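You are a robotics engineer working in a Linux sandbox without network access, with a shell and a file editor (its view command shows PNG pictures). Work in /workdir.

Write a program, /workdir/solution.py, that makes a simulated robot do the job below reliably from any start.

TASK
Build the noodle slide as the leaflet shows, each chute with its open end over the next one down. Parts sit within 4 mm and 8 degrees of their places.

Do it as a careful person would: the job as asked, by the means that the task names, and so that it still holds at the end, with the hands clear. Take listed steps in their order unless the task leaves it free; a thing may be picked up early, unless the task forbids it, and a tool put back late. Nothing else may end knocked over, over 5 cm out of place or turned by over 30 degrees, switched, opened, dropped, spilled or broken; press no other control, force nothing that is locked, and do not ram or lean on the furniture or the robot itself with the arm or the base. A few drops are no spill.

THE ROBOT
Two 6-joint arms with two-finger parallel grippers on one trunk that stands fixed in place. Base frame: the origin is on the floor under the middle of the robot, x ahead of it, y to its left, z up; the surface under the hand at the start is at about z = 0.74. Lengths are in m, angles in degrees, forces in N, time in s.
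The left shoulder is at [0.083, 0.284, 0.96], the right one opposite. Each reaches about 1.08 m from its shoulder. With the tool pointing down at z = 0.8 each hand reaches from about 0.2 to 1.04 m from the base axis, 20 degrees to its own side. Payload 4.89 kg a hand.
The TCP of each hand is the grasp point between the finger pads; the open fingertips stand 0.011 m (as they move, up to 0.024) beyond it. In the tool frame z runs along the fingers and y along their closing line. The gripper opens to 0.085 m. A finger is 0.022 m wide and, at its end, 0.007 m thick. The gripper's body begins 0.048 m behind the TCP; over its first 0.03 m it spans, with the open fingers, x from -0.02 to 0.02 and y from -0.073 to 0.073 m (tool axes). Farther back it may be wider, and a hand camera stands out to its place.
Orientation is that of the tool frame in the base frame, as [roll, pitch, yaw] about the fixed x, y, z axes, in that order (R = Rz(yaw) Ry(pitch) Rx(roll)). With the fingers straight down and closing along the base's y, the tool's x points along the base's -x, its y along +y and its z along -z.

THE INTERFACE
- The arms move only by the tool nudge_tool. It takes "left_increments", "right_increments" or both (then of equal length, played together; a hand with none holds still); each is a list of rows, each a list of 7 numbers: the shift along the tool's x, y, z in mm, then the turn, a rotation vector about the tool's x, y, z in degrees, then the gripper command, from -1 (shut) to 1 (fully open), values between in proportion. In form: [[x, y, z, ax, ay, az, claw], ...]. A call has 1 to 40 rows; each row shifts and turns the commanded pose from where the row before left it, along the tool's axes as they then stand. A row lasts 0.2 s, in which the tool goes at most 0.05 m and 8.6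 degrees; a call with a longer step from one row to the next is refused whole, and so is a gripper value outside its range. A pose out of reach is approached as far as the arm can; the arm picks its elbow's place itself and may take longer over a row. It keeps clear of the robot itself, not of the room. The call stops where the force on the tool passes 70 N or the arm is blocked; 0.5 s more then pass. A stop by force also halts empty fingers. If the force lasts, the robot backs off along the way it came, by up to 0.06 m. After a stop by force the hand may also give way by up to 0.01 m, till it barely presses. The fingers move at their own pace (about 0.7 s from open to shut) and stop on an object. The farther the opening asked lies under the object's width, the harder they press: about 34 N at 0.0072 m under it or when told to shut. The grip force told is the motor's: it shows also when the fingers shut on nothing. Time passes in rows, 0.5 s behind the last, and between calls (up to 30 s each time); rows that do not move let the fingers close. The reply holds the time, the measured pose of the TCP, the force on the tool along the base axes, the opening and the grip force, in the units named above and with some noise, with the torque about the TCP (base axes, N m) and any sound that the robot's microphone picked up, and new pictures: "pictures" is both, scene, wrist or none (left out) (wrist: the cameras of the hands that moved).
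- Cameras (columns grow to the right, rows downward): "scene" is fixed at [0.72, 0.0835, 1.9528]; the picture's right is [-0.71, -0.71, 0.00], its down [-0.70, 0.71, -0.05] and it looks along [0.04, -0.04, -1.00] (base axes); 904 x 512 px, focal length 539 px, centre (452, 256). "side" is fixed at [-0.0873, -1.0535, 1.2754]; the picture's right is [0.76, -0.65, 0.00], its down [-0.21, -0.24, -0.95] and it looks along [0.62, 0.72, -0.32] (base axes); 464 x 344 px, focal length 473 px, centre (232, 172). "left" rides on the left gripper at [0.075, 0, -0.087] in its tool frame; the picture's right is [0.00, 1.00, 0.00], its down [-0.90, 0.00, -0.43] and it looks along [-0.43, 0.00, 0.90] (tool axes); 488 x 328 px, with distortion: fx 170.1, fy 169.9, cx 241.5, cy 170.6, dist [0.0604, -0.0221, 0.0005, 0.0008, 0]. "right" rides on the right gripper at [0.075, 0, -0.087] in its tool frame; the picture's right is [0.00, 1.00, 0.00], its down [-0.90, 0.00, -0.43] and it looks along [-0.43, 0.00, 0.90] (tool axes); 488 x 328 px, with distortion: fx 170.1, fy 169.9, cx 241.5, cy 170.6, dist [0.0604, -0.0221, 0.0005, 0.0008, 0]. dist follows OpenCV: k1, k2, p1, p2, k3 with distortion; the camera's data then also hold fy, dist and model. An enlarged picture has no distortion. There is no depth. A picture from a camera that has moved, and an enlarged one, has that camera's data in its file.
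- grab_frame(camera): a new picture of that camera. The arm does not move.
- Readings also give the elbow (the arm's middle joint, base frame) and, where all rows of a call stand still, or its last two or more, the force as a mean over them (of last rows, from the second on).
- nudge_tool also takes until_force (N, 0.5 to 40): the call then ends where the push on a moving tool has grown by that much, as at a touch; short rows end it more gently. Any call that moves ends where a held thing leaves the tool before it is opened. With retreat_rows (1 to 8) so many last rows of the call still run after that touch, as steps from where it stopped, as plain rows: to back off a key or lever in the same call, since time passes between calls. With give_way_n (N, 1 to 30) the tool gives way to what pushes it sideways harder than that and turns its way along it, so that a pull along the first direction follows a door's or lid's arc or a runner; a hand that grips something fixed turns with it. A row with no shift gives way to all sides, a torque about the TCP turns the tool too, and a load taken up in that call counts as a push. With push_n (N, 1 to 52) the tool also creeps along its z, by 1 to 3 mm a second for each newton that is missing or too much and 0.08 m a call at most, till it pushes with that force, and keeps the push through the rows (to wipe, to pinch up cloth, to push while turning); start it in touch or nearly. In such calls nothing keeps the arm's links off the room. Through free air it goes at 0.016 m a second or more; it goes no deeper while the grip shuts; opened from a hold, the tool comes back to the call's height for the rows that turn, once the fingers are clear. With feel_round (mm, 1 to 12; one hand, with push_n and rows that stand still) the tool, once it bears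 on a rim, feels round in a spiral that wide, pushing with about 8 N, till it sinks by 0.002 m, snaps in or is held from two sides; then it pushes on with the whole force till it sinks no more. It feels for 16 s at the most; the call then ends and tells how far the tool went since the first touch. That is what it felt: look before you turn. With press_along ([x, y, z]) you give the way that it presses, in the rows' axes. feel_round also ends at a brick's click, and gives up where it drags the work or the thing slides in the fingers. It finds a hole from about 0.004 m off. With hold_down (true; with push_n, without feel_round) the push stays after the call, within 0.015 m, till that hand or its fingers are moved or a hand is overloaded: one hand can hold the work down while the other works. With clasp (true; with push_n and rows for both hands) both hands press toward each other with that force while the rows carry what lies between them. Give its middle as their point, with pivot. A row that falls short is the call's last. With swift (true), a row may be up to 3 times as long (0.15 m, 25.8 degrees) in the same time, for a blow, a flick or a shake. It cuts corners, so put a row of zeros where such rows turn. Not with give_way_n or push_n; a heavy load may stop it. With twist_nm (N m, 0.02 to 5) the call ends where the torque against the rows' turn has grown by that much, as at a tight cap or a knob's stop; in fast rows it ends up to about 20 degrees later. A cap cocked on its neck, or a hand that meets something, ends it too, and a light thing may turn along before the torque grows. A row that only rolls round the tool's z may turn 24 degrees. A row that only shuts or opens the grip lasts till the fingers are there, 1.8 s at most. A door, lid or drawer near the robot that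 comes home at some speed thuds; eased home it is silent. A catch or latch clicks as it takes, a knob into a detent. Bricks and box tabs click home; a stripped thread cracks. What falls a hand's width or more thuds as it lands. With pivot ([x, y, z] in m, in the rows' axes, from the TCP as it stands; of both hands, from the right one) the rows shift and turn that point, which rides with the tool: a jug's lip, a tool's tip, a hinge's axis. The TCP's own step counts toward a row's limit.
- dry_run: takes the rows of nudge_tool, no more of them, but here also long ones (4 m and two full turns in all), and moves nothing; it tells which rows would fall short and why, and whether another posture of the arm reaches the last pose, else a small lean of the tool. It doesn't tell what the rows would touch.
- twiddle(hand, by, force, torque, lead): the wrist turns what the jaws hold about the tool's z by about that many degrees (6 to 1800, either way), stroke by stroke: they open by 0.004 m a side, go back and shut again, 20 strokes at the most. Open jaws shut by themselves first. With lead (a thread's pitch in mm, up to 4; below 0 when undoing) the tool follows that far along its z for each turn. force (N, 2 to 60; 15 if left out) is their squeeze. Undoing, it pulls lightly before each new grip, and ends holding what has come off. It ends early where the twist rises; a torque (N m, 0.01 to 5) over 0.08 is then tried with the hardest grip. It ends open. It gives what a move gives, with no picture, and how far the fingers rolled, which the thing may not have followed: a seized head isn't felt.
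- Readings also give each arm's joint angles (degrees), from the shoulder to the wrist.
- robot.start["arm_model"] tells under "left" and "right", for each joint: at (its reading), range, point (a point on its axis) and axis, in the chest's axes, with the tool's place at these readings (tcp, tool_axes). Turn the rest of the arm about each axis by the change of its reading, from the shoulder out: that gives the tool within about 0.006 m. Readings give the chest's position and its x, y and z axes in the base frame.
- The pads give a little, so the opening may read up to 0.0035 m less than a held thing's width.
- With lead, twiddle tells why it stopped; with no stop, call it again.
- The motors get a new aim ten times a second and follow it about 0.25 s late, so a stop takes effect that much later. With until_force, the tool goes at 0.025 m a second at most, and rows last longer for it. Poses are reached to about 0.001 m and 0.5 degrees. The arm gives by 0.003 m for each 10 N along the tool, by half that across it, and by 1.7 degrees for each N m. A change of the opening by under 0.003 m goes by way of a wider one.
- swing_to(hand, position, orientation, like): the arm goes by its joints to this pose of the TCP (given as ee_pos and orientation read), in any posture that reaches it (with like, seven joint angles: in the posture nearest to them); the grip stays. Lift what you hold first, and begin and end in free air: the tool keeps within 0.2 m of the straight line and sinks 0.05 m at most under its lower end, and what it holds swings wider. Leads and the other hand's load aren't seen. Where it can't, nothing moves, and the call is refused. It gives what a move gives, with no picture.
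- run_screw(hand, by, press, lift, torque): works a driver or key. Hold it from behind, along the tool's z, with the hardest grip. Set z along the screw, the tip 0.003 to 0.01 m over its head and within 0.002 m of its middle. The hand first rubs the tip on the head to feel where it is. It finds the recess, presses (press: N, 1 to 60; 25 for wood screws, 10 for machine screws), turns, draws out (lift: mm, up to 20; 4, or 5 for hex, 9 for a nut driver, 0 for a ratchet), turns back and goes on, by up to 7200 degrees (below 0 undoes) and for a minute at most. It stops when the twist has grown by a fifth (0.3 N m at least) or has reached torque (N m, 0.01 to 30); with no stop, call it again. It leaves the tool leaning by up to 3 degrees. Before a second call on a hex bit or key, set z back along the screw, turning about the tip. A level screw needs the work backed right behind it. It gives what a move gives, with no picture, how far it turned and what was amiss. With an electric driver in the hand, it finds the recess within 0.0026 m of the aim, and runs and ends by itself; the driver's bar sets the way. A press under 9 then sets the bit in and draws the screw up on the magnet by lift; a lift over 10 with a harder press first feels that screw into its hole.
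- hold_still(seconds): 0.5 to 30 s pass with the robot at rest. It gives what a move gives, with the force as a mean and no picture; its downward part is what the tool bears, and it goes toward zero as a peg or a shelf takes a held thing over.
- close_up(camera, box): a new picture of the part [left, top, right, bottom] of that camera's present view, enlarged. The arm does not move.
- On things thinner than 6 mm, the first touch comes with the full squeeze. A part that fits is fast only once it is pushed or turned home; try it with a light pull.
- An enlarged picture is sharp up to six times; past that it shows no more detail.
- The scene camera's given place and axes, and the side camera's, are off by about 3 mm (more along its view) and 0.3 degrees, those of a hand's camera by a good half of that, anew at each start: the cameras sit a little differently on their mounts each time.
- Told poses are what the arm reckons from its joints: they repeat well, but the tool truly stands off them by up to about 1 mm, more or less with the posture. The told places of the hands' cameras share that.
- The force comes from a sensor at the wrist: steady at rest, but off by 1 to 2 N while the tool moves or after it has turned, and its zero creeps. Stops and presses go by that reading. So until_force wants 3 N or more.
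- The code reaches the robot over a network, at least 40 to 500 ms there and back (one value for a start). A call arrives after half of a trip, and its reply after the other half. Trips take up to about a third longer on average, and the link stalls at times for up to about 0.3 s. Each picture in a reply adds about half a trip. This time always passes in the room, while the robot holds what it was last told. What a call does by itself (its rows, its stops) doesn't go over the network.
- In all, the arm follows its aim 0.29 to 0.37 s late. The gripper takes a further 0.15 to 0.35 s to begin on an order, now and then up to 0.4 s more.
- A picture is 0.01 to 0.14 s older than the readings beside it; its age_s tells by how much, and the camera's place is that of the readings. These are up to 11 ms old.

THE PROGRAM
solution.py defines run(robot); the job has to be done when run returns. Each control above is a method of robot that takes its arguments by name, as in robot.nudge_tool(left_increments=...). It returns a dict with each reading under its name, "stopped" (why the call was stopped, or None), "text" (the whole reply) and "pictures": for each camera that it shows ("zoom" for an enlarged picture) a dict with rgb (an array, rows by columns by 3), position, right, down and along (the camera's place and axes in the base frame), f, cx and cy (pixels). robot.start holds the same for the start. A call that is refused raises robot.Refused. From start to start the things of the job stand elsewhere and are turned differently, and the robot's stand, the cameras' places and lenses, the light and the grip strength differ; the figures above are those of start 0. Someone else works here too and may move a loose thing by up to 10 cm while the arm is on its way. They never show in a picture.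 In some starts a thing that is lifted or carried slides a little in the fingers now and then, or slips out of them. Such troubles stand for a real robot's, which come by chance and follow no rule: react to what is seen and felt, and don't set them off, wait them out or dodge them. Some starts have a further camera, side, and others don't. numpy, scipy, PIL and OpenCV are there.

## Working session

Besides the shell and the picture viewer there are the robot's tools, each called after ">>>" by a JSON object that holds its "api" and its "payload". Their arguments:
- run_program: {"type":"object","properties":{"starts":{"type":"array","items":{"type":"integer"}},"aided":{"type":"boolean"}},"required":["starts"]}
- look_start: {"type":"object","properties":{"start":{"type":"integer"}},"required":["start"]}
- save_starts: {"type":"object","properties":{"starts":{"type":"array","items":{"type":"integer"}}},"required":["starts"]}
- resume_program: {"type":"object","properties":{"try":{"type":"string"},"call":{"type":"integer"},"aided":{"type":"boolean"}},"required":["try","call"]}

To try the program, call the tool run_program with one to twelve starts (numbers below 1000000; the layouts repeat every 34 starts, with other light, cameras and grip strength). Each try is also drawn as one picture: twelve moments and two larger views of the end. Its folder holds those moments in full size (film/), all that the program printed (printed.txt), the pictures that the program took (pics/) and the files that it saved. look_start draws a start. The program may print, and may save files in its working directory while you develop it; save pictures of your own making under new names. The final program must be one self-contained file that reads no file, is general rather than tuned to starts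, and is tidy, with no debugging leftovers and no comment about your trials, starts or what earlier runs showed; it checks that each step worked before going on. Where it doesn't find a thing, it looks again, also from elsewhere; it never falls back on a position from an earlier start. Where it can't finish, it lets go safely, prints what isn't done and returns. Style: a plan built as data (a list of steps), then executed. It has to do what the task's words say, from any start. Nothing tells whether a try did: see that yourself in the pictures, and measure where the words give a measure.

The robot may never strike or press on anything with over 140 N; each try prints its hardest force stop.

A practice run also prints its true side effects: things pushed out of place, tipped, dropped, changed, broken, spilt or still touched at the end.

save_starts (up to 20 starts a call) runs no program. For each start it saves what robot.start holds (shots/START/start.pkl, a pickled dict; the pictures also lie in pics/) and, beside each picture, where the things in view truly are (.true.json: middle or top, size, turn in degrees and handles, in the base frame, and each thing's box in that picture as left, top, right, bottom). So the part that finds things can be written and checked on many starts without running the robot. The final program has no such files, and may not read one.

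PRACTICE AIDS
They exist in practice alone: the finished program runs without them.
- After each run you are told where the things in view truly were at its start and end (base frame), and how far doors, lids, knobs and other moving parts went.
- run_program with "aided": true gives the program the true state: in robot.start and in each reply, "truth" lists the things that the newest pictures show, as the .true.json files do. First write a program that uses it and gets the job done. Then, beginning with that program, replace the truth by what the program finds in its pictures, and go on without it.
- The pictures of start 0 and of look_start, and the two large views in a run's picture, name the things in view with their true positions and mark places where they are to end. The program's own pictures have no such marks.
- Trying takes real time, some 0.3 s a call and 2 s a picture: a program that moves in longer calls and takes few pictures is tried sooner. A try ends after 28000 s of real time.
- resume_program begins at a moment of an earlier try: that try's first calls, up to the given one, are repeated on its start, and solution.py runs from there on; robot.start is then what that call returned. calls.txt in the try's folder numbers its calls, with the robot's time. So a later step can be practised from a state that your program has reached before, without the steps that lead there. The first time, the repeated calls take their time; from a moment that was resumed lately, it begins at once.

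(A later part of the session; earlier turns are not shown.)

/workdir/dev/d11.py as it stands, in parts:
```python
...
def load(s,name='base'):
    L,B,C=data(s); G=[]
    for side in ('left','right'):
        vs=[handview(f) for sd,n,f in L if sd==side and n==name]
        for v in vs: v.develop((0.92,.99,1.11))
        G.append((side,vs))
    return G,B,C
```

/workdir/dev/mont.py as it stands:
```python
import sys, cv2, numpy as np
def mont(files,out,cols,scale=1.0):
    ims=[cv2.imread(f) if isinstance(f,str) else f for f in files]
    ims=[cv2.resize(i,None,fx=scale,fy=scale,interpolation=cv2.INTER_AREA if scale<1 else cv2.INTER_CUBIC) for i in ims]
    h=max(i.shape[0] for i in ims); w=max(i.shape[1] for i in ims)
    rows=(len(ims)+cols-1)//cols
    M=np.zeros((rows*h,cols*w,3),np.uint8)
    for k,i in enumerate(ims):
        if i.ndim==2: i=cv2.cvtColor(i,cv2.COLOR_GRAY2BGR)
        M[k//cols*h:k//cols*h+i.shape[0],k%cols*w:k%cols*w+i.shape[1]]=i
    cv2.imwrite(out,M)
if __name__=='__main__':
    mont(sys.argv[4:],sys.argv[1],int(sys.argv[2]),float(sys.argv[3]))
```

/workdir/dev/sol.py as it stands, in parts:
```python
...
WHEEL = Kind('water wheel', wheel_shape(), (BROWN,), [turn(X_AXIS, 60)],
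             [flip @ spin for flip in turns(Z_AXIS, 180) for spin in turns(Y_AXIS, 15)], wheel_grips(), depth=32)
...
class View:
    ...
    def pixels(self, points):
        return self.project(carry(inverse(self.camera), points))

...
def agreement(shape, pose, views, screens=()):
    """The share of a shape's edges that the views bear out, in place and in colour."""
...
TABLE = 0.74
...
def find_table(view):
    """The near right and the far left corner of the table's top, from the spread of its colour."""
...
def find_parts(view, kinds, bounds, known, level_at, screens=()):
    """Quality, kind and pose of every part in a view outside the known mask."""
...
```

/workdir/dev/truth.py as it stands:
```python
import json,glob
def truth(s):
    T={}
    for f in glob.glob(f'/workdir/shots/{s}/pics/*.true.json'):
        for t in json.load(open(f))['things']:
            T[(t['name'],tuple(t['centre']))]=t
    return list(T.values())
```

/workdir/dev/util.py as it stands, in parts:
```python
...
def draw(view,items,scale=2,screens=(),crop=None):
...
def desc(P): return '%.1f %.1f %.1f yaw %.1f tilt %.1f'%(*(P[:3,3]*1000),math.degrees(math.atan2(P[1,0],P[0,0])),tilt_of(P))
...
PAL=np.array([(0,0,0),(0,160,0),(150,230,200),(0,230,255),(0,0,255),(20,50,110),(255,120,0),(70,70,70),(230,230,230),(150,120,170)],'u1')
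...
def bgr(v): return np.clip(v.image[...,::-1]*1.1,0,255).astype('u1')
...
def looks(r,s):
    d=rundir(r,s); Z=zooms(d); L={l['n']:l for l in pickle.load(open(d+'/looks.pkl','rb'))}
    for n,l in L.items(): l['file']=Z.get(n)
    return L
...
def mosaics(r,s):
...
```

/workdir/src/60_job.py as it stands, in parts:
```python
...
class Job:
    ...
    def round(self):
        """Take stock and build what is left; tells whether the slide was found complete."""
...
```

```bash
cd /workdir; cut -c1-230 runs/016_start45/log.txt | head -40; python3 - <<'E'
import pickle
L=pickle.load(open('runs/016_start45/looks.pkl','rb'))
print([(l['n'],l['by']) for l in L])
print([t for t in L[-1]['truth'] if 'wheel' in t['name']])
E
grep -n "seat\|SETBACK\|lower\|BUILT" runs/016_start43/log.txt | cut -c1-170
```

```text
  48    60 mounts [1.0 2.3 1.7 | 0.1 -0.1 0.0] [-0.9 2.3 3.8 | -0.1 -0.2 0.0] [-1.2 -2.3 -4.6 | -0.4 -0.2 0.2] [array([0.91, 0.99, 1.11]), array([0.94, 0.99, 1.08])]
  48    60 survey 10s base (845.6 6.2 740.1 y-86.6 t0.0) leaflet (1041.1 6.2 739.4 y4.4 t0.1) missing [] built 0 odd []
  48    60   choose 0.1s ('right', 'water wheel', '(905.0 -391.7 763.9 y-90.6 t0.0)', 'w48 c0.0 slant 0', False)
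  50    79   inspect 1 [0.76, 0.76] (903.9 -390.9 767.9 y-90.2 t0.0) ERR [-1.1 -0.9 -1.1] y-0.2 t0.0/11
  50    79   choose 0.0s ('right', 'water wheel', '(903.9 -390.9 767.9 y-90.2 t0.0)', 'w44 c0.5 slant 0', False)
  58    98   took w43.7 [0.1 0.0 -0.1 | -0.3 -0.1 0.2]
  59   101    stopped: stopped in row 11 (right hand): the held thing left the tool; the commanded pose is now the measured one
  59   101 SETBACK the water wheel is not in the fingers [] (903.9 -390.8 767.9 y89.8 t0.0)
  74   128 audit [0.03] 0
  76   133 survey 5s base (845.6 6.2 740.1 y-86.6 t0.0) leaflet (1041.1 6.2 739.3 y4.4 t0.1) missing [] built 0 odd []
  76   133   choose 0.1s ('right', 'water wheel', '(758.8 -568.9 763.6 y-121.3 t0.0)', 'w48 c0.0 slant 0', False)
  80   152 SETBACK a water wheel is not where it was [0.01] (756.8 -568.9 763.8 y-120.7 t0.0)
  94   176 audit [0.03] 0
  96   182 survey 5s base (845.6 6.2 740.1 y-86.6 t0.0) leaflet (1041.1 6.3 739.3 y4.4 t0.1) missing [] built 0 odd []
  96   182   choose 0.0s ('right', 'water wheel', '(792.7 -569.9 764.3 y-87.2 t0.0)', 'w48 c0.0 slant 0', False)
 100   201 SETBACK a water wheel is not where it was [0.06] (793.2 -568.9 763.5 y-90.1 t0.0)
 114   226 audit [0.03] 0
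 116   231 survey 5s base (845.6 6.2 740.1 y-86.6 t0.0) leaflet (1041.1 6.2 739.3 y4.4 t0.1) missing [] built 0 odd []
 116   231   choose 0.0s ('right', 'water wheel', '(788.6 -554.0 763.5 y154.6 t0.0)', 'w48 c0.0 slant 0', False)
 120   251 SETBACK a water wheel is not where it was [0.02] (783.0 -552.1 763.2 y176.8 t0.0)
 134   275 audit [0.03] 0
 136   280 survey 5s base (845.6 6.2 740.1 y-86.6 t0.0) leaflet (1041.1 6.3 739.3 y4.4 t0.1) missing [] built 0 odd []
 136   280   choose 0.1s ('right', 'water wheel', '(789.2 -550.5 763.8 y150.1 t0.0)', 'w48 c0.0 slant 0', False)
 140   300 SETBACK a water wheel is not where it was [0.02] (783.9 -550.3 763.4 y174.1 t0.0)
 154   324 audit [0.03] 0
 156   330 survey 5s base (845.6 6.2 740.1 y-86.6 t0.0) leaflet (1041.1 6.3 739.4 y4.4 t0.1) missing [] built 0 odd []
 156   330   choose 0.1s ('right', 'water wheel', '(759.0 -576.9 763.7 y-123.1 t0.0)', 'w48 c0.0 slant 0', False)
 160   349 SETBACK a water wheel is not where it was [0.02] (760.5 -578.8 763.8 y-124.3 t0.0)
 161   355 END cpu 71 built 0
[(13, '<genexpr>'), (14, '<genexpr>'), (15, '<genexpr>'), (16, '<genexpr>'), (17, '<genexpr>'), (19, '<genexpr>'), (20, '<genexpr>'), (21, '<genexpr>'), (22, '<genexpr>'), (23, '<genexpr>'), (25, '<genexpr>'), (26, '<genexpr>'), (27, '<genexpr>'), (28, '<genexpr>'), (29, '<genexpr>'), (32, '<genexpr>'), (33, '<genexpr>'), (34, '<genexpr>'), (35, '<genexpr>'), (36, '<genexpr>'), (38, '<genexpr>'), (39, '<genexpr>'), (40, '<genexpr>'), (41, '<genexpr>'), (42, '<genexpr>'), (44, '<genexpr>'), (45, '<genexpr>'), (46, '<genexpr>'), (47, '<genexpr>'), (48, '<genexpr>'), (50, 'inspect'), (53, 'take'), (55, 'take'), (72, '<genexpr>'), (74, '<genexpr>'), (76, '<genexpr>'), (79, 'inspect'), (80, 'inspect'), (92, '<genexpr>'), (94, '<genexpr>'),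 (96, '<genexpr>'), (99, 'inspect'), (100, 'inspect'), (112, '<genexpr>'), (114, '<genexpr>'), (116, '<genexpr>'), (119, 'inspect'), (120, 'inspect'), (132, '<genexpr>'), (134, '<genexpr>'), (136, '<genexpr>'), (139, 'inspect'), (140, 'inspect'), (152, '<genexpr>'), (154, '<genexpr>'), (156, '<genexpr>'), (159, 'inspect'), (160, 'inspect')]
[{'name': 'water wheel', 'centre': [0.871, -0.248, 0.766], 'size': [0.044, 0.048, 0.044], 'yaw': -91.0, 'tilt': 65, 'foot_top_z': [0.73, 0.802]}]
7:  60    99   seat [0.79, 0.79] base (851.7 -98.7 740.2 y-92.5 t0.0) [-12.1 -31.6 42.0 | 0.0 0.0 0.0]
9:  66   111   lower short -0.3 off [0.2 0.0 -0.3 | 0.3 -0.2 0.1] F [0.0, 0.3, -0.2]
10:  70   117 BUILT 2 water wheel forks [0.75] [0.0 -1.2 -1.4 | 0.1 -0.0 0.3] ERR [ 0.6 -0.2  0.2] y-0.5 t0.0/11
15:  83   150   seat [0.68, 0.68] base (851.9 -99.0 739.8 y-92.3 t0.0) [-89.9 -34.8 15.7 | 0.0 0.0 0.0]
17:  89   160   lower short -0.7 off [0.1 -0.9 -0.7 | -0.3 0.2 0.2] F [-0.2, -0.3, -0.3]
18:  93   165 BUILT 2 cup ring [0.67] [0.5 -0.6 -0.1 | -0.1 0.1 0.3] 
23: 106   188   seat [0.57, 0.59] base (851.5 -98.5 740.4 y-92.4 t0.0) [-132.0 80.3 14.0 | 0.0 -0.0 -0.0]
25: 112   198   lower short -0.8 off [-0.2 0.2 -0.8 | 0.0 0.1 -0.2] F [2.4, -0.3, 1.4]
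26: 116   204 BUILT 3 long post first peg [0.75] [0.5 -0.4 -0.7 | -0.1 -0.0 -0.7] ERR [0.3 0.1 0.4] y-0.4 t0.0/0
31: 130   238   seat [0.67, 0.67] base (851.7 -98.4 739.9 y-92.4 t0.0) [-40.2 80.4 14.0 | 0.0 0.0 0.0]
33: 136   249   lower short -0.7 off [-0.1 -0.1 -0.7 | -0.2 -0.1 0.0] F [0.2, -0.3, 0.8]
34: 140   255 BUILT 3 long post second peg [0.71] [0.2 -0.2 -0.3 | -0.2 -0.1 -0.1] ERR [-0.3  0.3 -0.1] y-0.4 t0.0/0
39: 153   282   seat [0.74, 0.73] base (851.9 -98.4 739.8 y-92.5 t0.0) [64.7 80.1 14.0 | 0.0 -0.0 -0.0]
41: 159   292   lower short -0.3 off [-0.4 0.2 -0.3 | -0.0 -0.1 -0.0] F [1.4, 0.7, 0.4]
42: 163   298 BUILT 3 long post third peg [0.67] [0.1 -0.1 -0.9 | -0.3 0.1 0.1] ERR [ 0.4  0.3 -0.2] y-0.5 t0.0/0
47: 177   332   seat [0.78, 0.78] base (852.0 -98.7 739.9 y-92.6 t0.0) [124.7 32.3 14.0 | 0.0 -0.0 -0.0]
49: 184   344   lower short 5.3 off [0.1 -0.5 5.3 | -0.0 -0.1 -0.3] F [-0.4, 0.7, -3.6]
50: 188   347   seat [0.77, 0.78] base (856.5 -101.1 740.0 y-91.0 t0.0) [124.6 32.5 14.0 | 0.0 -0.0 -0.0]
52: 194   358   lower short 1.1 off [0.3 0.3 1.1 | 0.1 -0.3 -0.1] F [0.3, 0.5, 2.2]
53: 198   363 BUILT 3 long post fourth peg [0.81] [0.4 0.7 -0.5 | -0.2 0.1 1.6] ERR [-0.4 -0.6  0.1] y-3.0 t0.0/0
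58: 212   398   seat [0.68, 0.68] base (856.4 -101.1 739.9 y-90.8 t0.0) [76.7 -31.8 14.0 | 0.0 -0.0 -0.0]
60: 218   408   lower short 0.4 off [-0.6 0.3 0.4 | -0.0 0.3 0.0] F [-1.3, 0.1, 4.3]
61: 222   414 BUILT 3 short post fifth peg [0.69] [-0.1 -0.5 0.5 | -0.4 -0.1 0.1] ERR [-0.2  0.5 -0.1] y-0.8 t0.0/0
66: 236   444   seat [0.59, 0.58, 0.71] base (855.8 -100.9 740.1 y-90.9 t0.0) [-132.3 79.8 86.0 | 0.0 0.0 0.1]
68: 242   455   lower short -0.2 off [0.7 0.2 -0.2 | 0.0 -0.2 -0.1] F [0.1, -0.4, -1.0]
69: 246   460 BUILT 4 long post first peg [0.69] [0.7 0.7 -1.0 | 0.1 -0.2 0.3] ERR [ 0.3 -0.1  0. ] y-0.9 t0.0/0
74: 259   484   seat [0.63, 0.63, 0.75] base (855.8 -100.9 740.1 y-90.7 t0.0) [-39.8 80.5 86.0 | -0.0 0.0 -0.1]
76: 265   494   lower short -0.4 off [-0.4 -0.3 -0.4 | -0.3 0.0 -0.0] F [-0.3, 0.9, 2.6]
77: 269   500 BUILT 4 long post second peg [0.73] [1.8 1.2 -1.3 | 0.2 -0.4 -1.0] ERR [-0.3  0.2  0.1] y-0.7 t0.0/0
81: 274   510 SETBACK the short post is not between the fingers [] (875.5 112.4 744.6 y32.9 t0.0)
88: 304   566   seat [0.47, 0.47, 0.74] base (856.4 -101.1 740.0 y-90.6 t0.0) [-132.1 79.7 158.0 | 0.0 0.0 -0.0]
90: 310   577   lower short -0.4 off [0.4 0.3 -0.4 | -0.1 0.1 0.0] F [-0.6, 1.2, 3.0]
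91: 314   582 BUILT 4 short post first peg [0.76] [-0.5 -1.0 0.4 | -0.5 0.4 -1.1] ERR [ 0.3  0.1 -0. ] y0.4 t0.0/0
96: 332   630   seat [0.68, 0.67, 0.75] base (855.5 -100.9 740.0 y-90.7 t0.0) [64.9 80.4 86.0 | -0.0 -0.0 -0.0]
98: 339   642   lower short 0.2 off [0.4 0.3 0.2 | 0.0 -0.1 0.2] F [0.8, -0.5, 3.3]
99: 343   647 BUILT 4 short post third peg [0.78] [0.6 -0.2 -0.3 | -0.2 -0.4 -1.5] ERR [-0.9  0.2 -0. ] y4.3 t0.0/0
104: 358   687   seat [0.63, 0.63, 0.65] base (856.8 -101.5 739.5 y-90.8 t0.0) [76.5 -31.9 50.0 | -0.0 0.0 0.0]
106: 364   697   lower short 0.9 off [0.4 -0.3 0.9 | 0.1 0.0 -0.1] F [-0.1, -0.1, 0.7]
107: 368   702 BUILT 5 chute fifth peg [0.69] [0.5 1.2 1.0 | -0.0 -0.3 0.0] ERR [ 1.  -0.3 -1.2] y-0.8 t0.0/0
112: 381   729   seat [0.62, 0.63, 0.75] base (856.7 -101.3 739.9 y-90.9 t0.0) [124.5 32.5 86.0 | -0.0 0.0 0.7]
114: 387   740   lower short 0.2 off [0.2 0.1 0.2 | 0.1 0.0 0.2] F [-0.8, 0.2, 1.1]
115: 391   745 BUILT 6 chute fourth peg [0.86] [0.1 -0.0 1.0 | 0.5 0.2 1.0] ERR [-0.6  0.3 -0.8] y-0.9 t0.0/0
120: 404   771   seat [0.51, 0.54, 0.67] base (855.1 -100.7 740.0 y-90.6 t0.0) [65.3 81.1 122.0 | -0.0 0.0 -0.6]
122: 410   782   lower short 0.3 off [-0.2 0.4 0.3 | 0.1 -0.0 0.1] F [-0.1, 0.0, 0.9]
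123: 414   787 BUILT 7 chute third peg [0.65] [-0.2 1.1 0.2 | -0.6 -0.0 -0.6] ERR [-1.1 -0.1 -0.6] y0.4 t0.0/0
129: 430   825   lower short 0.9 off [0.5 -0.8 0.9 | -0.2 -0.2 -0.3] F [0.0, -0.3, 0.6]
135: 451   882   seat [0.47, 0.48, 0.73] base (856.6 -100.5 739.9 y-90.5 t0.0) [-39.9 79.7 158.0 | -0.0 0.0 0.1]
137: 457   893   lower short 0.1 off [-1.2 0.1 0.1 | -0.0 0.3 0.5] F [0.5, -0.2, 1.5]
138: 461   899 BUILT 8 chute second peg [0.66] [-0.4 -0.1 -0.6 | -0.1 0.6 0.6] ERR [ 0.4  0.2 -0.8] y-0.5 t0.0/0
143: 475   930   seat [0.44, 0.42, 0.74] base (856.4 -101.4 740.0 y-90.5 t0.0) [-132.1 80.2 194.0 | -0.0 -0.0 -0.1]
145: 481   940   lower short -0.6 off [0.3 -0.9 -0.6 | -0.0 0.0 -0.2] F [-0.2, 0.3, 2.2]
146: 485   946 BUILT 9 spout first peg [0.66] [-0.0 0.1 -1.4 | 0.4 -0.4 -0.7] ERR [-0.2 -0.3 -0. ] y0.5 t0.0/0
```

View /workdir/runs/016_start45/film.png

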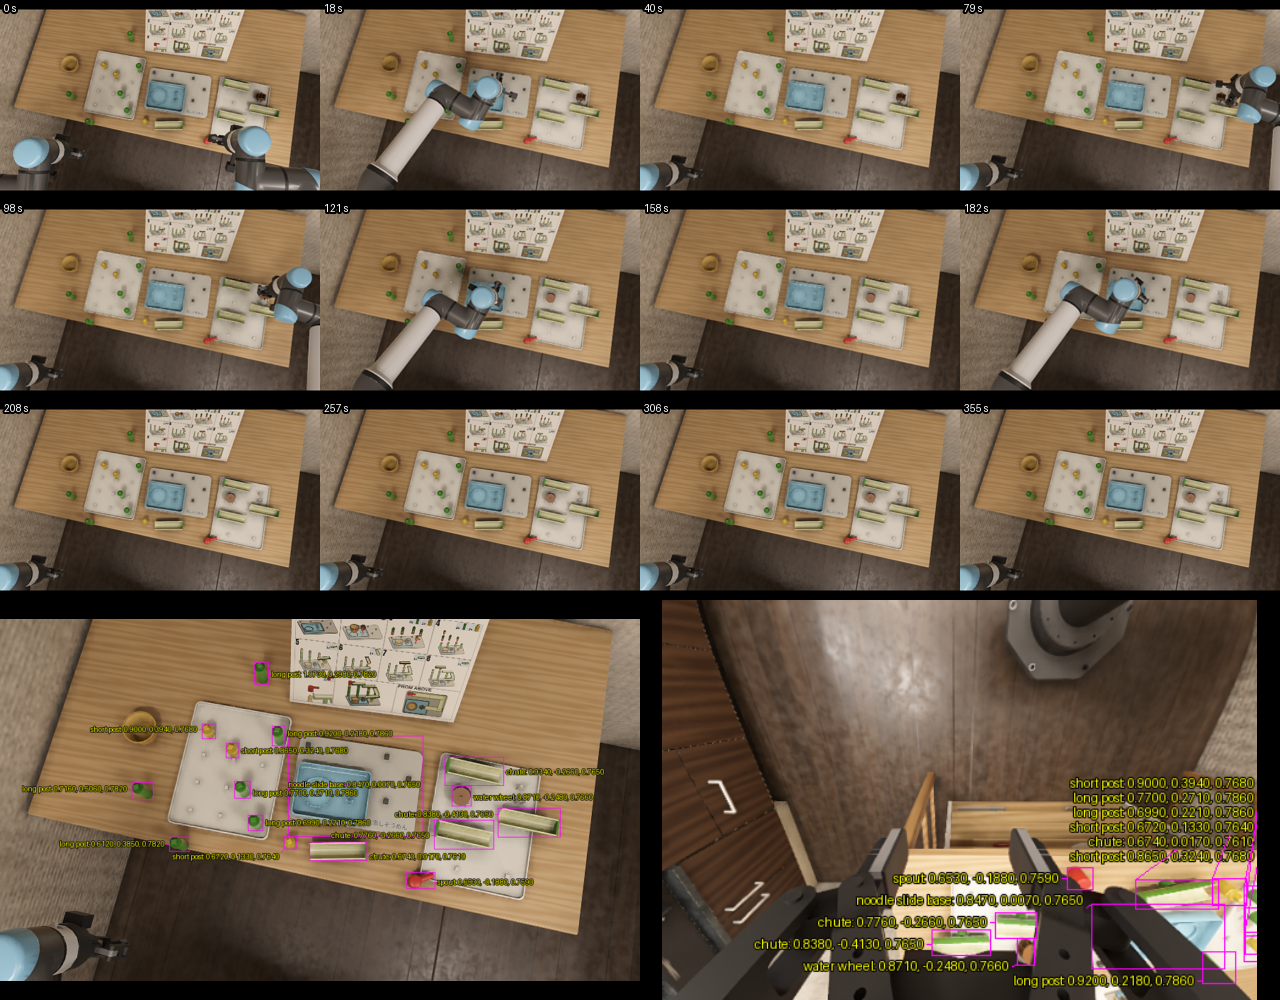

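```bash
cd /workdir && cat src/20_shapes.py src/30_fit.py src/32_fit.py
```

```text
# ---------------------------------------------------------------- shapes (drawn in mm)

OTHER, GREEN, PALE, YELLOW, RED, BROWN, BLUE, DARK, WHITE, WOOD = range(10)


def circle(radius, z, x=0.0, y=0.0, count=36):
    a = np.arange(count) * 2 * math.pi / count
    return np.c_[x + radius * np.cos(a), y + radius * np.sin(a), np.full(count, z)]


def oblong(x0, x1, y0, y1, z, corner=0.0):
    centres = [(x1 - corner, y1 - corner), (x0 + corner, y1 - corner),
               (x0 + corner, y0 + corner), (x1 - corner, y0 + corner)]
    steps = np.linspace(0, 1, 5) if corner else [0]
    return np.array([(x + corner * math.cos((k + s) * math.pi / 2),
                      y + corner * math.sin((k + s) * math.pi / 2), z)
                     for k, (x, y) in enumerate(centres) for s in steps])


def solid(rings, colour, pose=np.eye(4)):
    """Triangles of the closed body through the rings, and their colour."""
    rings = carry(pose, np.array(rings, float)) * MM
    ends = [np.broadcast_to(ring.mean(0), (1,) + ring.shape) for ring in (rings[0], rings[-1])]
    rings = np.concatenate([ends[0], rings, ends[1]])
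    onward = np.roll(rings, -1, 1)
    faces = np.concatenate([np.stack(corners, 2).reshape(-1, 3, 3) for corners in (
        (rings[:-1], onward[:-1], onward[1:]), (rings[:-1], onward[1:], rings[1:]))])
    areas = np.linalg.norm(np.cross(faces[:, 1] - faces[:, 0], faces[:, 2] - faces[:, 0]), axis=1)
    faces = faces[areas > 1e-12]
    return (faces if np.linalg.det(faces).sum() > 0 else faces[:, ::-1]), colour


def turned(profile, colour, pose=np.eye(4), count=36):
    return solid([circle(r, z, count=count) for r, z in profile], colour, pose)


def block(x0, x1, y0, y1, z0, z1, colour=OTHER, pose=np.eye(4)):
    return solid([oblong(x0, x1, y0, y1, z) for z in (z0, z1)], colour, pose)


class Shape:
    """Closed bodies with their faces, outward edges and a cloud of surface points."""

    def __init__(self, *bodies, spacing=4 * MM):
        self.faces = np.concatenate([faces for faces, _ in bodies])
        self.colours = np.concatenate([np.broadcast_to(c, len(f)) for f, c in bodies])
        cross = np.cross(self.faces[:, 1] - self.faces[:, 0], self.faces[:, 2] - self.faces[:, 0])
        self.normals = unit(cross)
        self.hulls = [np.unique(faces.reshape(-1, 3).round(6), axis=0) for faces, _ in bodies]
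        self.corners = np.concatenate(self.hulls)
        self.middle = (self.corners.min(0) + self.corners.max(0)) / 2
        self.radius = np.linalg.norm(self.corners - self.middle, axis=1).max()
        self.body = np.concatenate([np.full(len(f), k) for k, (f, _) in enumerate(bodies)])
        self._find_edges()
        self._scatter(np.linalg.norm(cross, axis=1) / 2, spacing)

    def _find_edges(self):
        keys = np.round(self.faces * 1e6).astype(int).tolist()
        seen, ends, sides = {}, [], []
        for face, k in itertools.product(range(len(keys)), range(3)):
            a, b = tuple(keys[face][k]), tuple(keys[face][(k + 1) % 3])
            other = seen.pop((self.body[face], b, a), None)
            if other is None:
                seen[self.body[face], a, b] = face
            elif self.normals[face] @ self.normals[other] < 0.9995 and (
                    self.normals[face] @ (self.faces[other] - self.faces[face]).sum(0) < 0):
                line = np.linspace(a, b, 2 + int(math.dist(a, b) / 12000)) * 1e-6
                ends += zip(line[:-1], line[1:])
                sides += [(face, other)] * (len(line) - 1)
        self.edges, self.sides = np.array(ends), np.array(sides)
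        self.creased = np.prod(self.normals[self.sides], 1).sum(1) < 0.9

    def _scatter(self, areas, spacing):
        random = np.random.default_rng(0)
        chosen = random.choice(len(areas), int(3 * areas.sum() / spacing ** 2), p=areas / areas.sum())
        inner = np.einsum('nk,nkj->nj', random.dirichlet([1, 1, 1], len(chosen)), self.faces[chosen])
        points = np.concatenate([self.edges[self.creased, 0], inner])
        self.cloud = points[np.unique(np.floor(points / spacing), axis=0, return_index=True)[1]]

    def patches(self, eye):
        """Colour and corners of each patch that faces the eye, in the order for painting them."""
        facing = (self.normals * (eye - self.faces[:, 0])).sum(1) > 0
        order = 10 * self.body - self.colours
        return [(-key % 10, self.faces[facing & (order == key)].reshape(-1, 3)) for key in np.unique(order[facing])]


class Assembly:
    """The edges and faces of several placed shapes, to be fitted as one."""

    def __init__(self, members):
        shapes = [shape for shape, _ in members]
        firsts = np.cumsum([0] + [len(shape.faces) for shape in shapes])
        self.faces = np.concatenate([carry(pose, shape.faces) for shape, pose in members])
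        self.edges = np.concatenate([carry(pose, shape.edges) for shape, pose in members])
        self.normals = np.concatenate([shape.normals @ pose[:3, :3].T for shape, pose in members])
        self.sides = np.concatenate([shape.sides + first for shape, first in zip(shapes, firsts)])
        self.colours = np.concatenate([shape.colours for shape in shapes])
        self.creased = np.concatenate([shape.creased for shape in shapes])
        self.middle = shapes[0].middle


def peg(x, y, z, colour):
    return solid([oblong(x - half, x + half, y - half, y + half, z + level)
                  for half, level in ((6, 0), (6, 10), (4, 12))], colour)


def post_shape(height, colour):
    profile = [(12.6, 0), (12.6, height - 8), (13.7, height - 7), (13, height - 6), (13, height)]
    return Shape(turned(profile, colour), peg(0, 0, height, colour))


def chute_shape():
    tipped = shift(0, 0, 34.3) @ turn(Y_AXIS, 3)
    arc = [(math.cos(a), -math.sin(a)) for a in np.radians(np.linspace(-7.3, 187.3, 15))]
    section = ((-66.6, 17), (-66.6, 20.4), (63.1, 20.4), (63.1, 17))
    faces, _ = solid([[(x, r * y, r * z) for x, r in section] for y, z in arc], GREEN, tipped)
    outside = np.linalg.norm(carry(inverse(tipped), faces / MM)[..., 1:], axis=2).min(1) > 20
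    end = solid([[(x, 20.7 * y, 20.7 * z) for y, z in arc] for x in (-70.8, -66.6)], GREEN, tipped)
    return Shape(turned([(13.2, 0), (13.2, 15)], GREEN), (faces, np.where(outside, GREEN, PALE)), end)


def spout_shape():
    return Shape(turned([(15, 0), (15, 35), (14, 36.3), (7.5, 37.6), (1, 38)], RED),
                 turned([(7, 13), (7, 47)], RED, shift(0, 0, 29.5) @ turn(Y_AXIS, 97), 24))


def cup_shape():
    return Shape(turned([(32, 0), (39, 37), (41.5, 37), (41.5, 41), (37.7, 41), (30, 3)], YELLOW, count=48))


def wheel_shape():
    profile = [(3, -24), (3, -13), (22, -13), (22, -11), (20.5, -11)]
    return Shape(turned(profile + [(r, -z) for r, z in profile[::-1]], BROWN, turn(X_AXIS, -90)))


def base_shape(sites):
    basin = [oblong(-146 + inset, 34 - inset, -101 + inset, 31 - inset, z, 12 - inset)
             for inset, z in ((0, 12), (0, 36.5), (2.7, 36.5), (2.7, 16))]
    bodies = [solid([oblong(-154.5, 154.5, -106.5, 106.5, z, 17.5) for z in (0, 13.3)], WHITE), solid(basin, BLUE),
              turned([(37.9, 15), (37.9, 20.7), (34.2, 20.7), (34.2, 15.5)], BLUE, shift(*sites['ring'][:2]), 48)]
    bodies += [peg(*place, DARK) for site, place in sites.items() if site.endswith('peg')]
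    forks = shift(*sites['forks'][:2])
    for ys in ((-19.5, -15.5), (15.5, 19.5)):
        bodies.append(block(-9, 9, *ys, 15, 39, BLUE, forks))
        bodies += [solid([oblong(*sorted((way * x, way * 9)), *ys, z) for x, z in ((3.4, 39), (3.4, 45), (6.9, 50))],
                         BLUE, forks) for way in (-1, 1)]
    return Shape(*bodies)


def leaflet_shape():
    card = solid([oblong(0, 297, -210, 210, z) for z in (-1, 0)], WHITE, shift(0, 0, 6) @ turn(Y_AXIS, -60))
    return Shape(card, spacing=9 * MM)


# ---------------------------------------------------------------- pictures

NEAREST = 15 * MM

COLOUR_RANGES = [  # label, hue in degrees, saturation, value
    (WHITE, (0, 361), (0.0, 0.17), (0, 999)),
    (DARK, (0, 361), (0.0, 0.3), (0, 85)),
    (WOOD, (24, 45), (0.2, 1.1), (40, 999)),
    (PALE, (45, 85), (0.13, 1.1), (40, 999)),
    (YELLOW, (37, 54), (0.45, 1.1), (40, 999)),
    (YELLOW, (35, 54), (0.5, 1.1), (40, 999)),
    (YELLOW, (33.5, 54), (0.57, 1.1), (40, 999)),
    (GREEN, (85, 160), (0.17, 1.1), (12, 999)),
    (BLUE, (170, 235), (0.17, 1.1), (50, 999)),
    (BROWN, (12, 26), (0.35, 1.1), (10, 150)),
    (RED, (0, 12), (0.4, 1.1), (50, 999)),
    (RED, (345, 361), (0.4, 1.1), (50, 999))]

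LIKENESS = np.eye(10)  # how well a label (column) bears out an expected colour (row)
for expected, seen, worth in ((GREEN, PALE, 0.5), (PALE, GREEN, 0.4), (PALE, WHITE, 0.3), (PALE, YELLOW, 0.5),
                              (YELLOW, PALE, 0.5), (YELLOW, WOOD, 0.3), (BROWN, DARK, 0.5), (BROWN, RED, 0.4),
                              (BROWN, OTHER, 0.5), (RED, BROWN, 0.5), (DARK, WHITE, 0.6), (WHITE, DARK, 0.6),
                              (BLUE, WHITE, 0.3), (BLUE, OTHER, 0.5)):
    LIKENESS[expected, seen] = worth


def label_colours(image):
    hsv = cv2.cvtColor(image, cv2.COLOR_RGB2HSV)
    labels = np.full(image.shape[:2], OTHER, np.uint8)
    for label, *ranges in COLOUR_RANGES:
        labels[cv2.inRange(hsv, *zip(*[map(float, r) for r in ranges])) > 0] = label
    return labels


def stitch(whole, tiles, zoom):
    """One enlarged picture from a plain one and close-ups of it."""
    out = dict(whole, f=whole['f'] * zoom, cx=whole['cx'] * zoom, cy=whole['cy'] * zoom,
               rgb=cv2.resize(whole['rgb'], None, fx=zoom, fy=zoom, interpolation=cv2.INTER_CUBIC))
    size = out['rgb'].shape[1::-1]
    for tile in tiles:
        scale = out['f'] / tile['f']
        warp = np.array([[scale, 0, out['cx'] - 0.5 - scale * (tile['cx'] - 0.5)],
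                         [0, scale, out['cy'] - 0.5 - scale * (tile['cy'] - 0.5)]])
        covered = cv2.warpAffine(np.full(tile['rgb'].shape[:2], 255, np.uint8), warp, size) == 255
        sharp = cv2.warpAffine(tile['rgb'], warp, size)[covered]
        out['rgb'][covered] = np.clip(sharp * np.float32(out['rgb'][covered].mean(0) / sharp.mean(0)), 0, 255)
    return out


class View:
    """A picture with its camera; mount corrects the told place of the camera, gains its colours."""

    def __init__(self, picture, mount=np.eye(4), gains=(1.0, 1.0, 1.0)):
        self.told = np.eye(4)
        self.told[:3] = np.array([picture[k] for k in ('right', 'down', 'along', 'position')]).T
        self.told[:3, :3] = Rotation.from_matrix(self.told[:3, :3]).as_matrix()
        self.mount = mount
        self.f, self.centre = picture['f'], np.array([picture['cx'], picture['cy']]) - 0.5
        self.rgb = np.ascontiguousarray(picture['rgb'])
        self.size = np.array(self.rgb.shape[1::-1])
        self.blind = np.zeros(self.rgb.shape[:2], np.uint8)
        self.develop(gains)

    def develop(self, gains):
        smooth = cv2.GaussianBlur(self.rgb.astype(np.float32), (0, 0), 0.8) * np.float32(gains)
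        self.image = smooth * np.float32(180 / np.percentile(smooth[::4, ::4].max(2), 85))
        self.labels = label_colours(cv2.GaussianBlur(self.image, (0, 0), 1.0))

    def balance(self, region):
        """Take the palest things within a convex region for white; returns the gains."""
        inside = self.paint(np.zeros_like(self.blind), [region]) > self.blind
        colours = cv2.GaussianBlur(self.rgb, (0, 0), 1.5)[inside].astype(float)
        white = np.median(colours[colours.min(1) >= np.percentile(colours.min(1), 80)], axis=0)
        self.develop(white.mean() / white)
        return white.mean() / white

    @property
    def camera(self):
        return self.told @ self.mount

    def project(self, points):
        """Pixels of points given in the camera's frame."""
        return self.f * points[..., :2] / np.maximum(points[..., 2:], 1e-4) + self.centre

    def pixels(self, points):
        return self.project(carry(inverse(self.camera), points))

    def point(self, pixel, height):
        """Where the ray through a pixel passes that height."""
        ray = self.camera[:3, :3] @ np.r_[(np.asarray(pixel) - self.centre) / self.f, 1]
        return self.camera[:3, 3] + ray * (height - self.camera[2, 3]) / min(ray[2], -0.05)

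    def density(self, point):
        """Pixels per millimetre at a point."""
        return self.f * MM / max(carry(inverse(self.camera), point)[2], 0.03)

    def lookup(self, image, pixels, outside):
        index = np.rint(np.clip(pixels, -1, self.size)).astype(int)
        inside = ((index >= 0) & (index < self.size)).all(-1)
        index = index * inside[..., None]
        return np.where(inside, image[index[..., 1], index[..., 0]], outside)

    def paint(self, mask, hulls, pose=np.eye(4), value=1, corner=(0, 0), scale=1.0):
        """Fill the outlines of convex bodies into a mask, which may be a scaled part of the picture."""
        placing = inverse(self.camera) @ pose
        for hull in hulls:
            local = carry(placing, hull)
            ahead = local[:, 2] > NEAREST
            if ahead.any() and not ahead.all():
                a, b = local[ahead, None], local[~ahead]
                cuts = a + (b - a) * (a[..., 2:] - NEAREST) / (a[..., 2:] - b[..., 2:])
                local = np.r_[local[ahead], cuts.reshape(-1, 3)]
            if ahead.any():
                outline = cv2.convexHull(np.float32((self.project(local) - corner) * scale))
                cv2.fillConvexPoly(mask, np.rint(outline * 4).astype(np.int32), int(value), shift=2)
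        return mask


# ---------------------------------------------------------------- fitting a shape to a picture's edges

def hidden(points, faces):
    """Which points lie behind any of the triangles, all given in the camera's frame."""
    if not len(faces) or not len(points):
        return np.zeros(len(points), bool)
    flat, corners = points[:, :2] / points[:, 2:], faces[..., :2] / np.maximum(faces[..., 2:], 1e-4)
    faces = faces[(corners.max(1) >= flat.min(0)).all(1) & (corners.min(1) <= flat.max(0)).all(1)]
    faces = faces[np.linalg.det(faces) < -1e-12]
    nearer = points * (1 - 0.5 * MM / np.linalg.norm(points, axis=1, keepdims=True))
    weights = (nearer @ np.linalg.inv(faces).transpose(1, 2, 0).reshape(3, -1)).reshape(len(points), 3, -1)
    return ((weights.min(1) > 0) & (weights.sum(1) > 1)).any(1)


class Outline:
    """Points along the edges of a shape that a view shows, in the shape's frame.

    screens are the triangles of other things that may stand before it."""

    def __init__(self, shape, pose, view, screens=(), most=450):
        local = inverse(view.camera) @ pose
        eye = inverse(local)[:3, 3]
        facing = np.einsum('nkj,nj->nk', shape.normals[shape.sides], eye - shape.edges[:, 0]) > 0
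        ends = carry(local, shape.edges)
        pixels = view.project(ends)
        shown = (facing[:, 0] != facing[:, 1]) | (shape.creased & facing[:, 0])
        shown &= (ends[..., 2] > 0.02).all(1) & ((pixels > -20) & (pixels < view.size + 20)).all(2).any(1)
        lengths = np.linalg.norm(pixels[:, 1] - pixels[:, 0], axis=1) * shown
        total = np.cumsum(lengths)
        self.spacing = max(3.0, total[-1] / most)
        marks = np.arange(self.spacing / 2, total[-1], self.spacing)
        edge = np.searchsorted(total, marks)
        share = 1 - (total[edge] - marks) / lengths[edge]
        points = shape.edges[edge, 0] + share[:, None] * (shape.edges[edge, 1] - shape.edges[edge, 0])
        seen = carry(local, points)
        faces = [carry(local, shape.faces)] + [carry(inverse(view.camera), f) for f in screens]
        keep = (view.lookup(view.blind, view.project(seen), 1) == 0) & ~hidden(seen, np.concatenate(faces))
        edge, self.points = edge[keep], points[keep]
        self.pixels, self.density = view.project(seen[keep]), view.f * MM / seen[keep, 2]
        along = unit(pixels[edge, 1] - pixels[edge, 0])
        first = facing[edge, 0]
        self.normals = np.c_[-along[:, 1], along[:, 0]] * np.where(first, 1, -1)[:, None]
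        self.colours = shape.colours[shape.sides[edge, np.where(first, 0, 1)]]
        self.border = facing[edge, 0] != facing[edge, 1]


def find_edges(view, outline, reach):
    """Offset along each outward normal to the likeliest edge, its strength, and how its colour agrees."""
    reach = np.reshape(reach, (-1, 1))
    steps = np.arange(-reach.max() - 3, reach.max() + 4, dtype=float)
    normals = outline.normals[:, None]
    line = outline.pixels[:, None] + steps[:, None] * normals
    sideways = normals[..., ::-1] * (1, -1)
    profile = sum(cv2.remap(view.image, (line + s * sideways).astype(np.float32), None, cv2.INTER_LINEAR,
                            borderMode=cv2.BORDER_REPLICATE) for s in (-2, 0, 2)) / 3
    change = profile[:, 2:] - profile[:, :-2]
    grey = change.mean(2)
    strength = np.sqrt(grey ** 2 + 2 * ((change - grey[..., None]) ** 2).sum(2))
    strength *= 100 / (40 + profile[:, 1:-1].max(2))
    left, middle, right = strength[:, 1:-3], strength[:, 2:-2], strength[:, 3:-1]
    own = LIKENESS[outline.colours[:, None], view.lookup(view.labels, line, OTHER)]
    inside, beyond = np.maximum(own[:, :-6], own[:, 1:-5]), own[:, 6:]
    free = view.lookup(view.blind, line, 1) == 0
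    worth = np.sqrt(middle) * (0.25 + inside) * (1 + outline.border[:, None] * np.maximum(inside - beyond, 0))
    worth *= (middle >= left) & (middle > right) & free[:, 1:-5] & free[:, 5:-1]
    worth *= np.exp(-0.7 * (steps[3:-3] / reach) ** 2) * (np.abs(steps[3:-3]) <= reach)
    rows, best = np.arange(len(line)), worth.argmax(1)
    a, b, c = left[rows, best], middle[rows, best], right[rows, best]
    offsets = steps[3:-3][best] + np.clip(0.5 * (a - c) / np.minimum(a - 2 * b + c, -1e-6), -0.5, 0.5)
    return offsets, np.clip((b - 2) / 6, 0, 1) * (worth[rows, best] > 0), inside[rows, best]


def agreement(shape, pose, views, screens=()):
    """The share of a shape's edges that the views bear out, in place and in colour."""
    marks = []
    for view in views:
        outline = Outline(shape, pose, view, screens)
        if len(outline.points):
            slack = np.maximum(1.2, 0.5 * outline.density)
            offsets, strength, colour = find_edges(view, outline, np.ceil(slack) + 1)
            marks.append(strength * np.exp(-0.5 * (offsets / slack) ** 2) * np.minimum(0.2 + colour, 1))
    return np.concatenate(marks).sum() / (10 + sum(map(len, marks))) if marks else 0.0


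def exposure(shape, pose, views, screens):
    """A weight for the agreement of a guess: low if other things mostly hide it in all views."""
    faces = np.concatenate([np.empty((0, 3, 3)), *screens])
    covered = min(hidden(carry(inverse(view.camera) @ pose, shape.cloud[::7]), carry(inverse(view.camera), faces)).mean()
                  for view in views)
    return min((1 - covered) / 0.7, 1)


def fit(shape, pose, views, loose, frame=None, screens=(), reach=5.0, prior=None, mount_loose=None):
    """Move a shape until its edges lie on those in the views, looking reach millimetres far.

    loose says how far it may stray from prior, along the axes of frame. With mount_loose
    the mount of the views' camera is fitted too."""
    prior = pose if prior is None else prior
    frame = shift(*carry(prior, shape.middle)) if frame is None else frame
    twist = np.r_[to_twist(inverse(frame) @ pose @ inverse(prior) @ frame), to_twist(views[0].mount)]
    count = 6 if mount_loose is None else 12
    stiffness = np.diag(np.r_[loose, loose if mount_loose is None else mount_loose][:count] ** -2.0)
    for share in (1, 0.6, 0.35, 0.2, 0.1, 0):
        found = []
        for view in views:
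            outline = Outline(shape, pose, view, screens)
            if len(outline.points):
                density = outline.density
                span = np.maximum(2, np.rint(max(share * reach, 0.6) * density))
                offsets, strength, _ = find_edges(view, outline, span)
                trust = strength * np.minimum(1, outline.spacing / density / 8) / (0.25 + (0.15 * density) ** 2)
                found.append((view, outline, outline.pixels + offsets[:, None] * outline.normals, trust, span))
        for narrowing in (1, 2, 3, 3):
            normal, right = stiffness.copy(), -stiffness @ twist[:count]
            for view, outline, targets, trust, span in found:
                points = carry(pose, outline.points)
                seen = carry(inverse(view.camera), points)
                errors = ((targets - view.project(seen)) * outline.normals).sum(1)
                slope = np.c_[outline.normals, -(outline.normals * seen[:, :2]).sum(1) / seen[:, 2]]
                slope *= view.f / seen[:, 2:]
                pull = slope @ view.camera[:3, :3].T @ frame[:3, :3]
                lever = carry(inverse(frame), points) - twist[:3]
                rows = np.c_[pull, np.cross(lever, pull), -slope, -np.cross(seen, slope)][:, :count]
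                weights = trust / (1 + (errors / np.maximum(span / narrowing, 1.0)) ** 2) ** 2
                normal += rows.T @ (rows * weights[:, None])
                right += rows.T @ (errors * weights)
            twist[:count] += np.linalg.solve(normal, right)
            pose = frame @ from_twist(twist[:6]) @ inverse(frame) @ prior
            if mount_loose is not None:
                for view in views:
                    view.mount = from_twist(twist[6:])
    return pose
```

```bash
cd /workdir && cat > dev/t.py <<'E'
from util import *
M=list(mosaics(16,45)); ims=[]
for v,p in ((M[0],(.905,-.39,.765)),(M[1],(.871,-.248,.765)),(M[1],(.77,-.57,.765))):
    c=v.pixels(np.array(p)).astype(int); sl=np.s_[c[1]-70:c[1]+70,c[0]-70:c[0]+70]
    ims+=[bgr(v)[sl],PAL[v.labels[sl]]]
    print(cv2.cvtColor(v.image,cv2.COLOR_RGB2HSV)[c[1]-6:c[1]+7:6,c[0]-12:c[0]+13:8].round(2).tolist())
mont(ims[::2]+ims[1::2],'dev/o.png',3,3)
E
python3 dev/t.py
```

```text
[[[25.510000228881836, 0.8700000047683716, 43.08000183105469], [19.3700008392334, 0.9100000262260437, 25.1200008392334], [10.1899995803833, 0.9200000166893005, 8.989999771118164], [24.700000762939453, 0.7699999809265137, 37.61000061035156]], [[24.139999389648438, 0.5400000214576721, 100.4000015258789], [24.1200008392334, 0.550000011920929, 104.19000244140625], [24.489999771118164, 0.5600000023841858, 109.54000091552734], [23.709999084472656, 0.5699999928474426, 114.91000366210938]], [[25.1299991607666, 0.46000000834465027, 71.44000244140625], [24.860000610351562, 0.49000000953674316, 72.44000244140625], [24.489999771118164, 0.5099999904632568, 86.01000213623047], [24.239999771118164, 0.5299999713897705, 95.27999877929688]]]
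[[[21.059999465942383, 0.36000001430511475, 129.57000732421875], [19.780000686645508, 0.3400000035762787, 117.13999938964844], [22.40999984741211, 0.3499999940395355, 137.72999572753906], [20.190000534057617, 0.41999998688697815, 104.68000030517578]], [[23.049999237060547, 0.3700000047683716, 135.1300048828125], [21.18000030517578, 0.3499999940395355, 130.49000549316406], [24.360000610351562, 0.3799999952316284, 140.14999389648438], [21.079999923706055, 0.3499999940395355, 125.36000061035156]], [[22.850000381469727, 0.3799999952316284, 137.24000549316406], [22.780000686645508, 0.3700000047683716, 134.8000030517578], [22.079999923706055, 0.3499999940395355, 131.25], [22.170000076293945, 0.36000001430511475, 131.9199981689453]]]
[[[34.540000915527344, 0.30000001192092896, 188.2899932861328], [25.209999084472656, 0.2800000011920929, 53.400001525878906], [25.770000457763672, 0.33000001311302185, 52.720001220703125], [26.020000457763672, 0.3499999940395355, 50.90999984741211]], [[32.56999969482422, 0.2800000011920929, 182.35000610351562], [23.950000762939453, 0.25999999046325684, 55.939998626708984], [25.6200008392334, 0.30000001192092896, 54.75], [27.950000762939453, 0.3199999928474426, 52.54999923706055]], [[32.7599983215332, 0.33000001311302185, 161.02000427246094], [22.350000381469727, 0.27000001072883606, 54.70000076293945], [21.639999389648438, 0.27000001072883606, 57.20000076293945], [23.610000610351562, 0.30000001192092896, 54.599998474121094]]]
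```

View /workdir/dev/o.png

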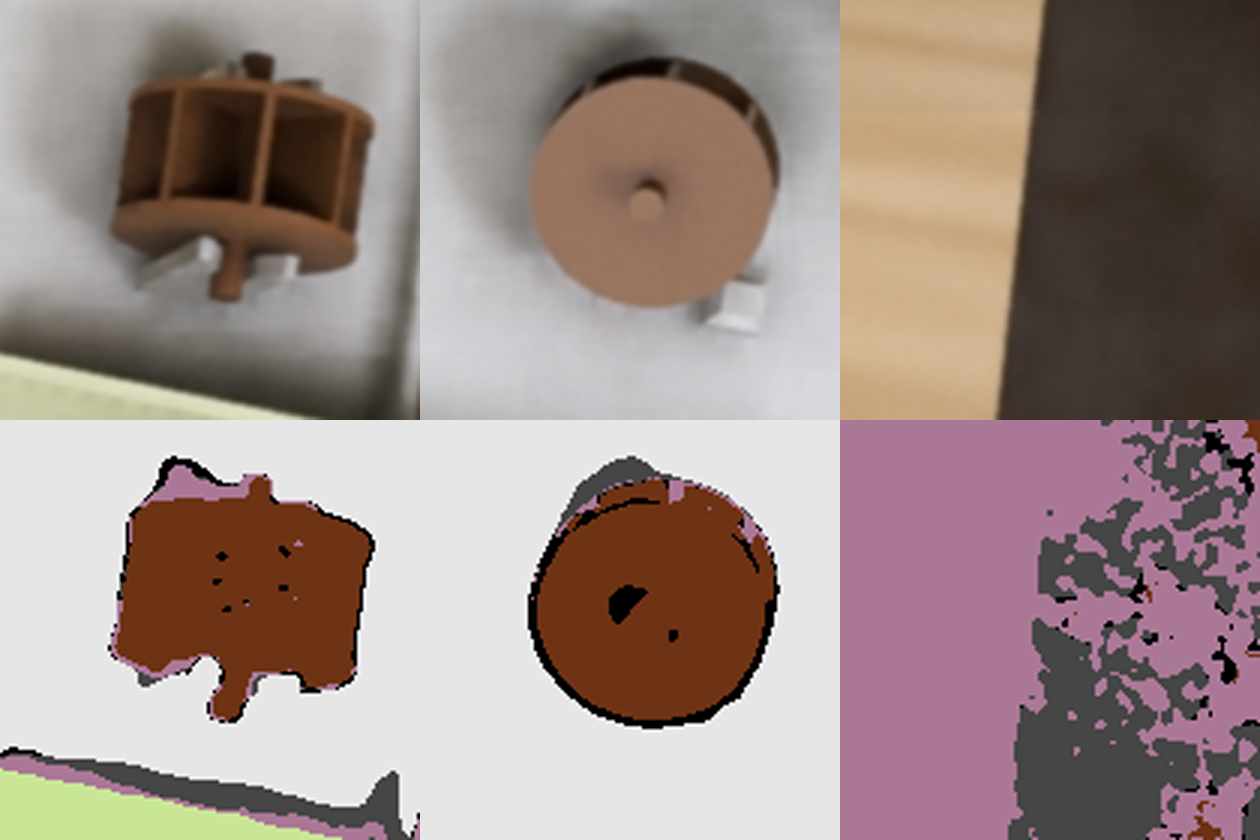

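```bash
cd /workdir && cat > dev/t.py <<'E'
from util import *
M=list(mosaics(16,45)); v=M[1]; T=find_table(v); print(T)
f0=sol.fit
def f1(shape,pose,*a,**k):
    r=f0(shape,pose,*a,**k); print('  fit',desc(pose),'->',desc(r),'q %.2f'%agreement(shape,r,[v])); R.append((pose,r)); return r
R=[]
sol.fit=f1
F=find_parts(v,[WHEEL],T,np.zeros_like(v.blind),lambda p:TABLE+.002)
for q,k,P in F: print(q,desc(P))
R=[r for r in R if np.linalg.norm(r[0][:2,3]-(.871,-.248))<.03]
mont([draw(v,[(WHEEL.shape,P)],3,crop=250) for r in R for P in r],'dev/o.png',6)
E
python3 dev/t.py
```

```text
[[ 0.61  -0.575]
 [ 1.41   0.775]]
  fit 878.1 -251.1 764.0 yaw 0.0 tilt 0.0 -> 877.1 -252.8 764.0 yaw 0.4 tilt 0.0 q 0.18
  fit 878.1 -251.1 764.0 yaw 180.0 tilt 0.0 -> 876.9 -252.8 764.0 yaw -176.8 tilt 0.0 q 0.19
  fit 877.8 -251.5 764.0 yaw 60.0 tilt 0.0 -> 877.2 -253.2 764.0 yaw 62.5 tilt 0.0 q 0.23
  fit 877.8 -251.5 764.0 yaw -120.0 tilt 0.0 -> 877.1 -253.1 764.0 yaw -118.0 tilt 0.0 q 0.25
  fit 878.4 -251.1 764.0 yaw 110.0 tilt 0.0 -> 878.6 -253.0 764.0 yaw 109.9 tilt 0.0 q 0.14
  fit 878.4 -251.1 764.0 yaw -70.0 tilt 0.0 -> 878.7 -251.8 764.0 yaw -71.3 tilt 0.0 q 0.14
  fit 588.8 456.9 764.0 yaw 110.0 tilt 0.0 -> 590.1 458.2 764.0 yaw 111.7 tilt 0.0 q 0.04
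  fit 588.8 456.9 764.0 yaw -70.0 tilt 0.0 -> 591.9 459.2 764.0 yaw -69.3 tilt 0.0 q 0.04
  fit 587.8 456.5 764.0 yaw 170.0 tilt 0.0 -> 588.9 459.2 764.0 yaw 175.6 tilt 0.0 q 0.10
  fit 587.8 456.5 764.0 yaw -10.0 tilt 0.0 -> 588.9 457.4 764.0 yaw -3.4 tilt 0.0 q 0.11
  fit 589.7 457.6 764.0 yaw 40.0 tilt 0.0 -> 590.4 455.6 764.0 yaw 50.2 tilt 0.0 q 0.03
  fit 589.7 457.6 764.0 yaw -140.0 tilt 0.0 -> 591.3 456.6 764.0 yaw -135.1 tilt 0.0 q 0.03
  fit 588.2 452.7 764.0 yaw 40.0 tilt 0.0 -> 585.9 449.2 764.0 yaw 45.4 tilt 0.0 q 0.02
  fit 588.2 452.7 764.0 yaw -140.0 tilt 0.0 -> 590.3 452.7 764.0 yaw -133.1 tilt 0.0 q 0.03
  fit 588.4 452.4 764.0 yaw 110.0 tilt 0.0 -> 589.1 448.3 764.0 yaw 120.9 tilt 0.0 q 0.03
  fit 588.4 452.4 764.0 yaw -70.0 tilt 0.0 -> 593.8 455.2 764.0 yaw -76.1 tilt 0.0 q 0.06
  fit 587.4 451.9 764.0 yaw 170.0 tilt 0.0 -> 589.1 454.4 764.0 yaw 178.0 tilt 0.0 q 0.08
  fit 587.4 451.9 764.0 yaw -10.0 tilt 0.0 -> 588.9 454.7 764.0 yaw -3.5 tilt 0.0 q 0.09
```

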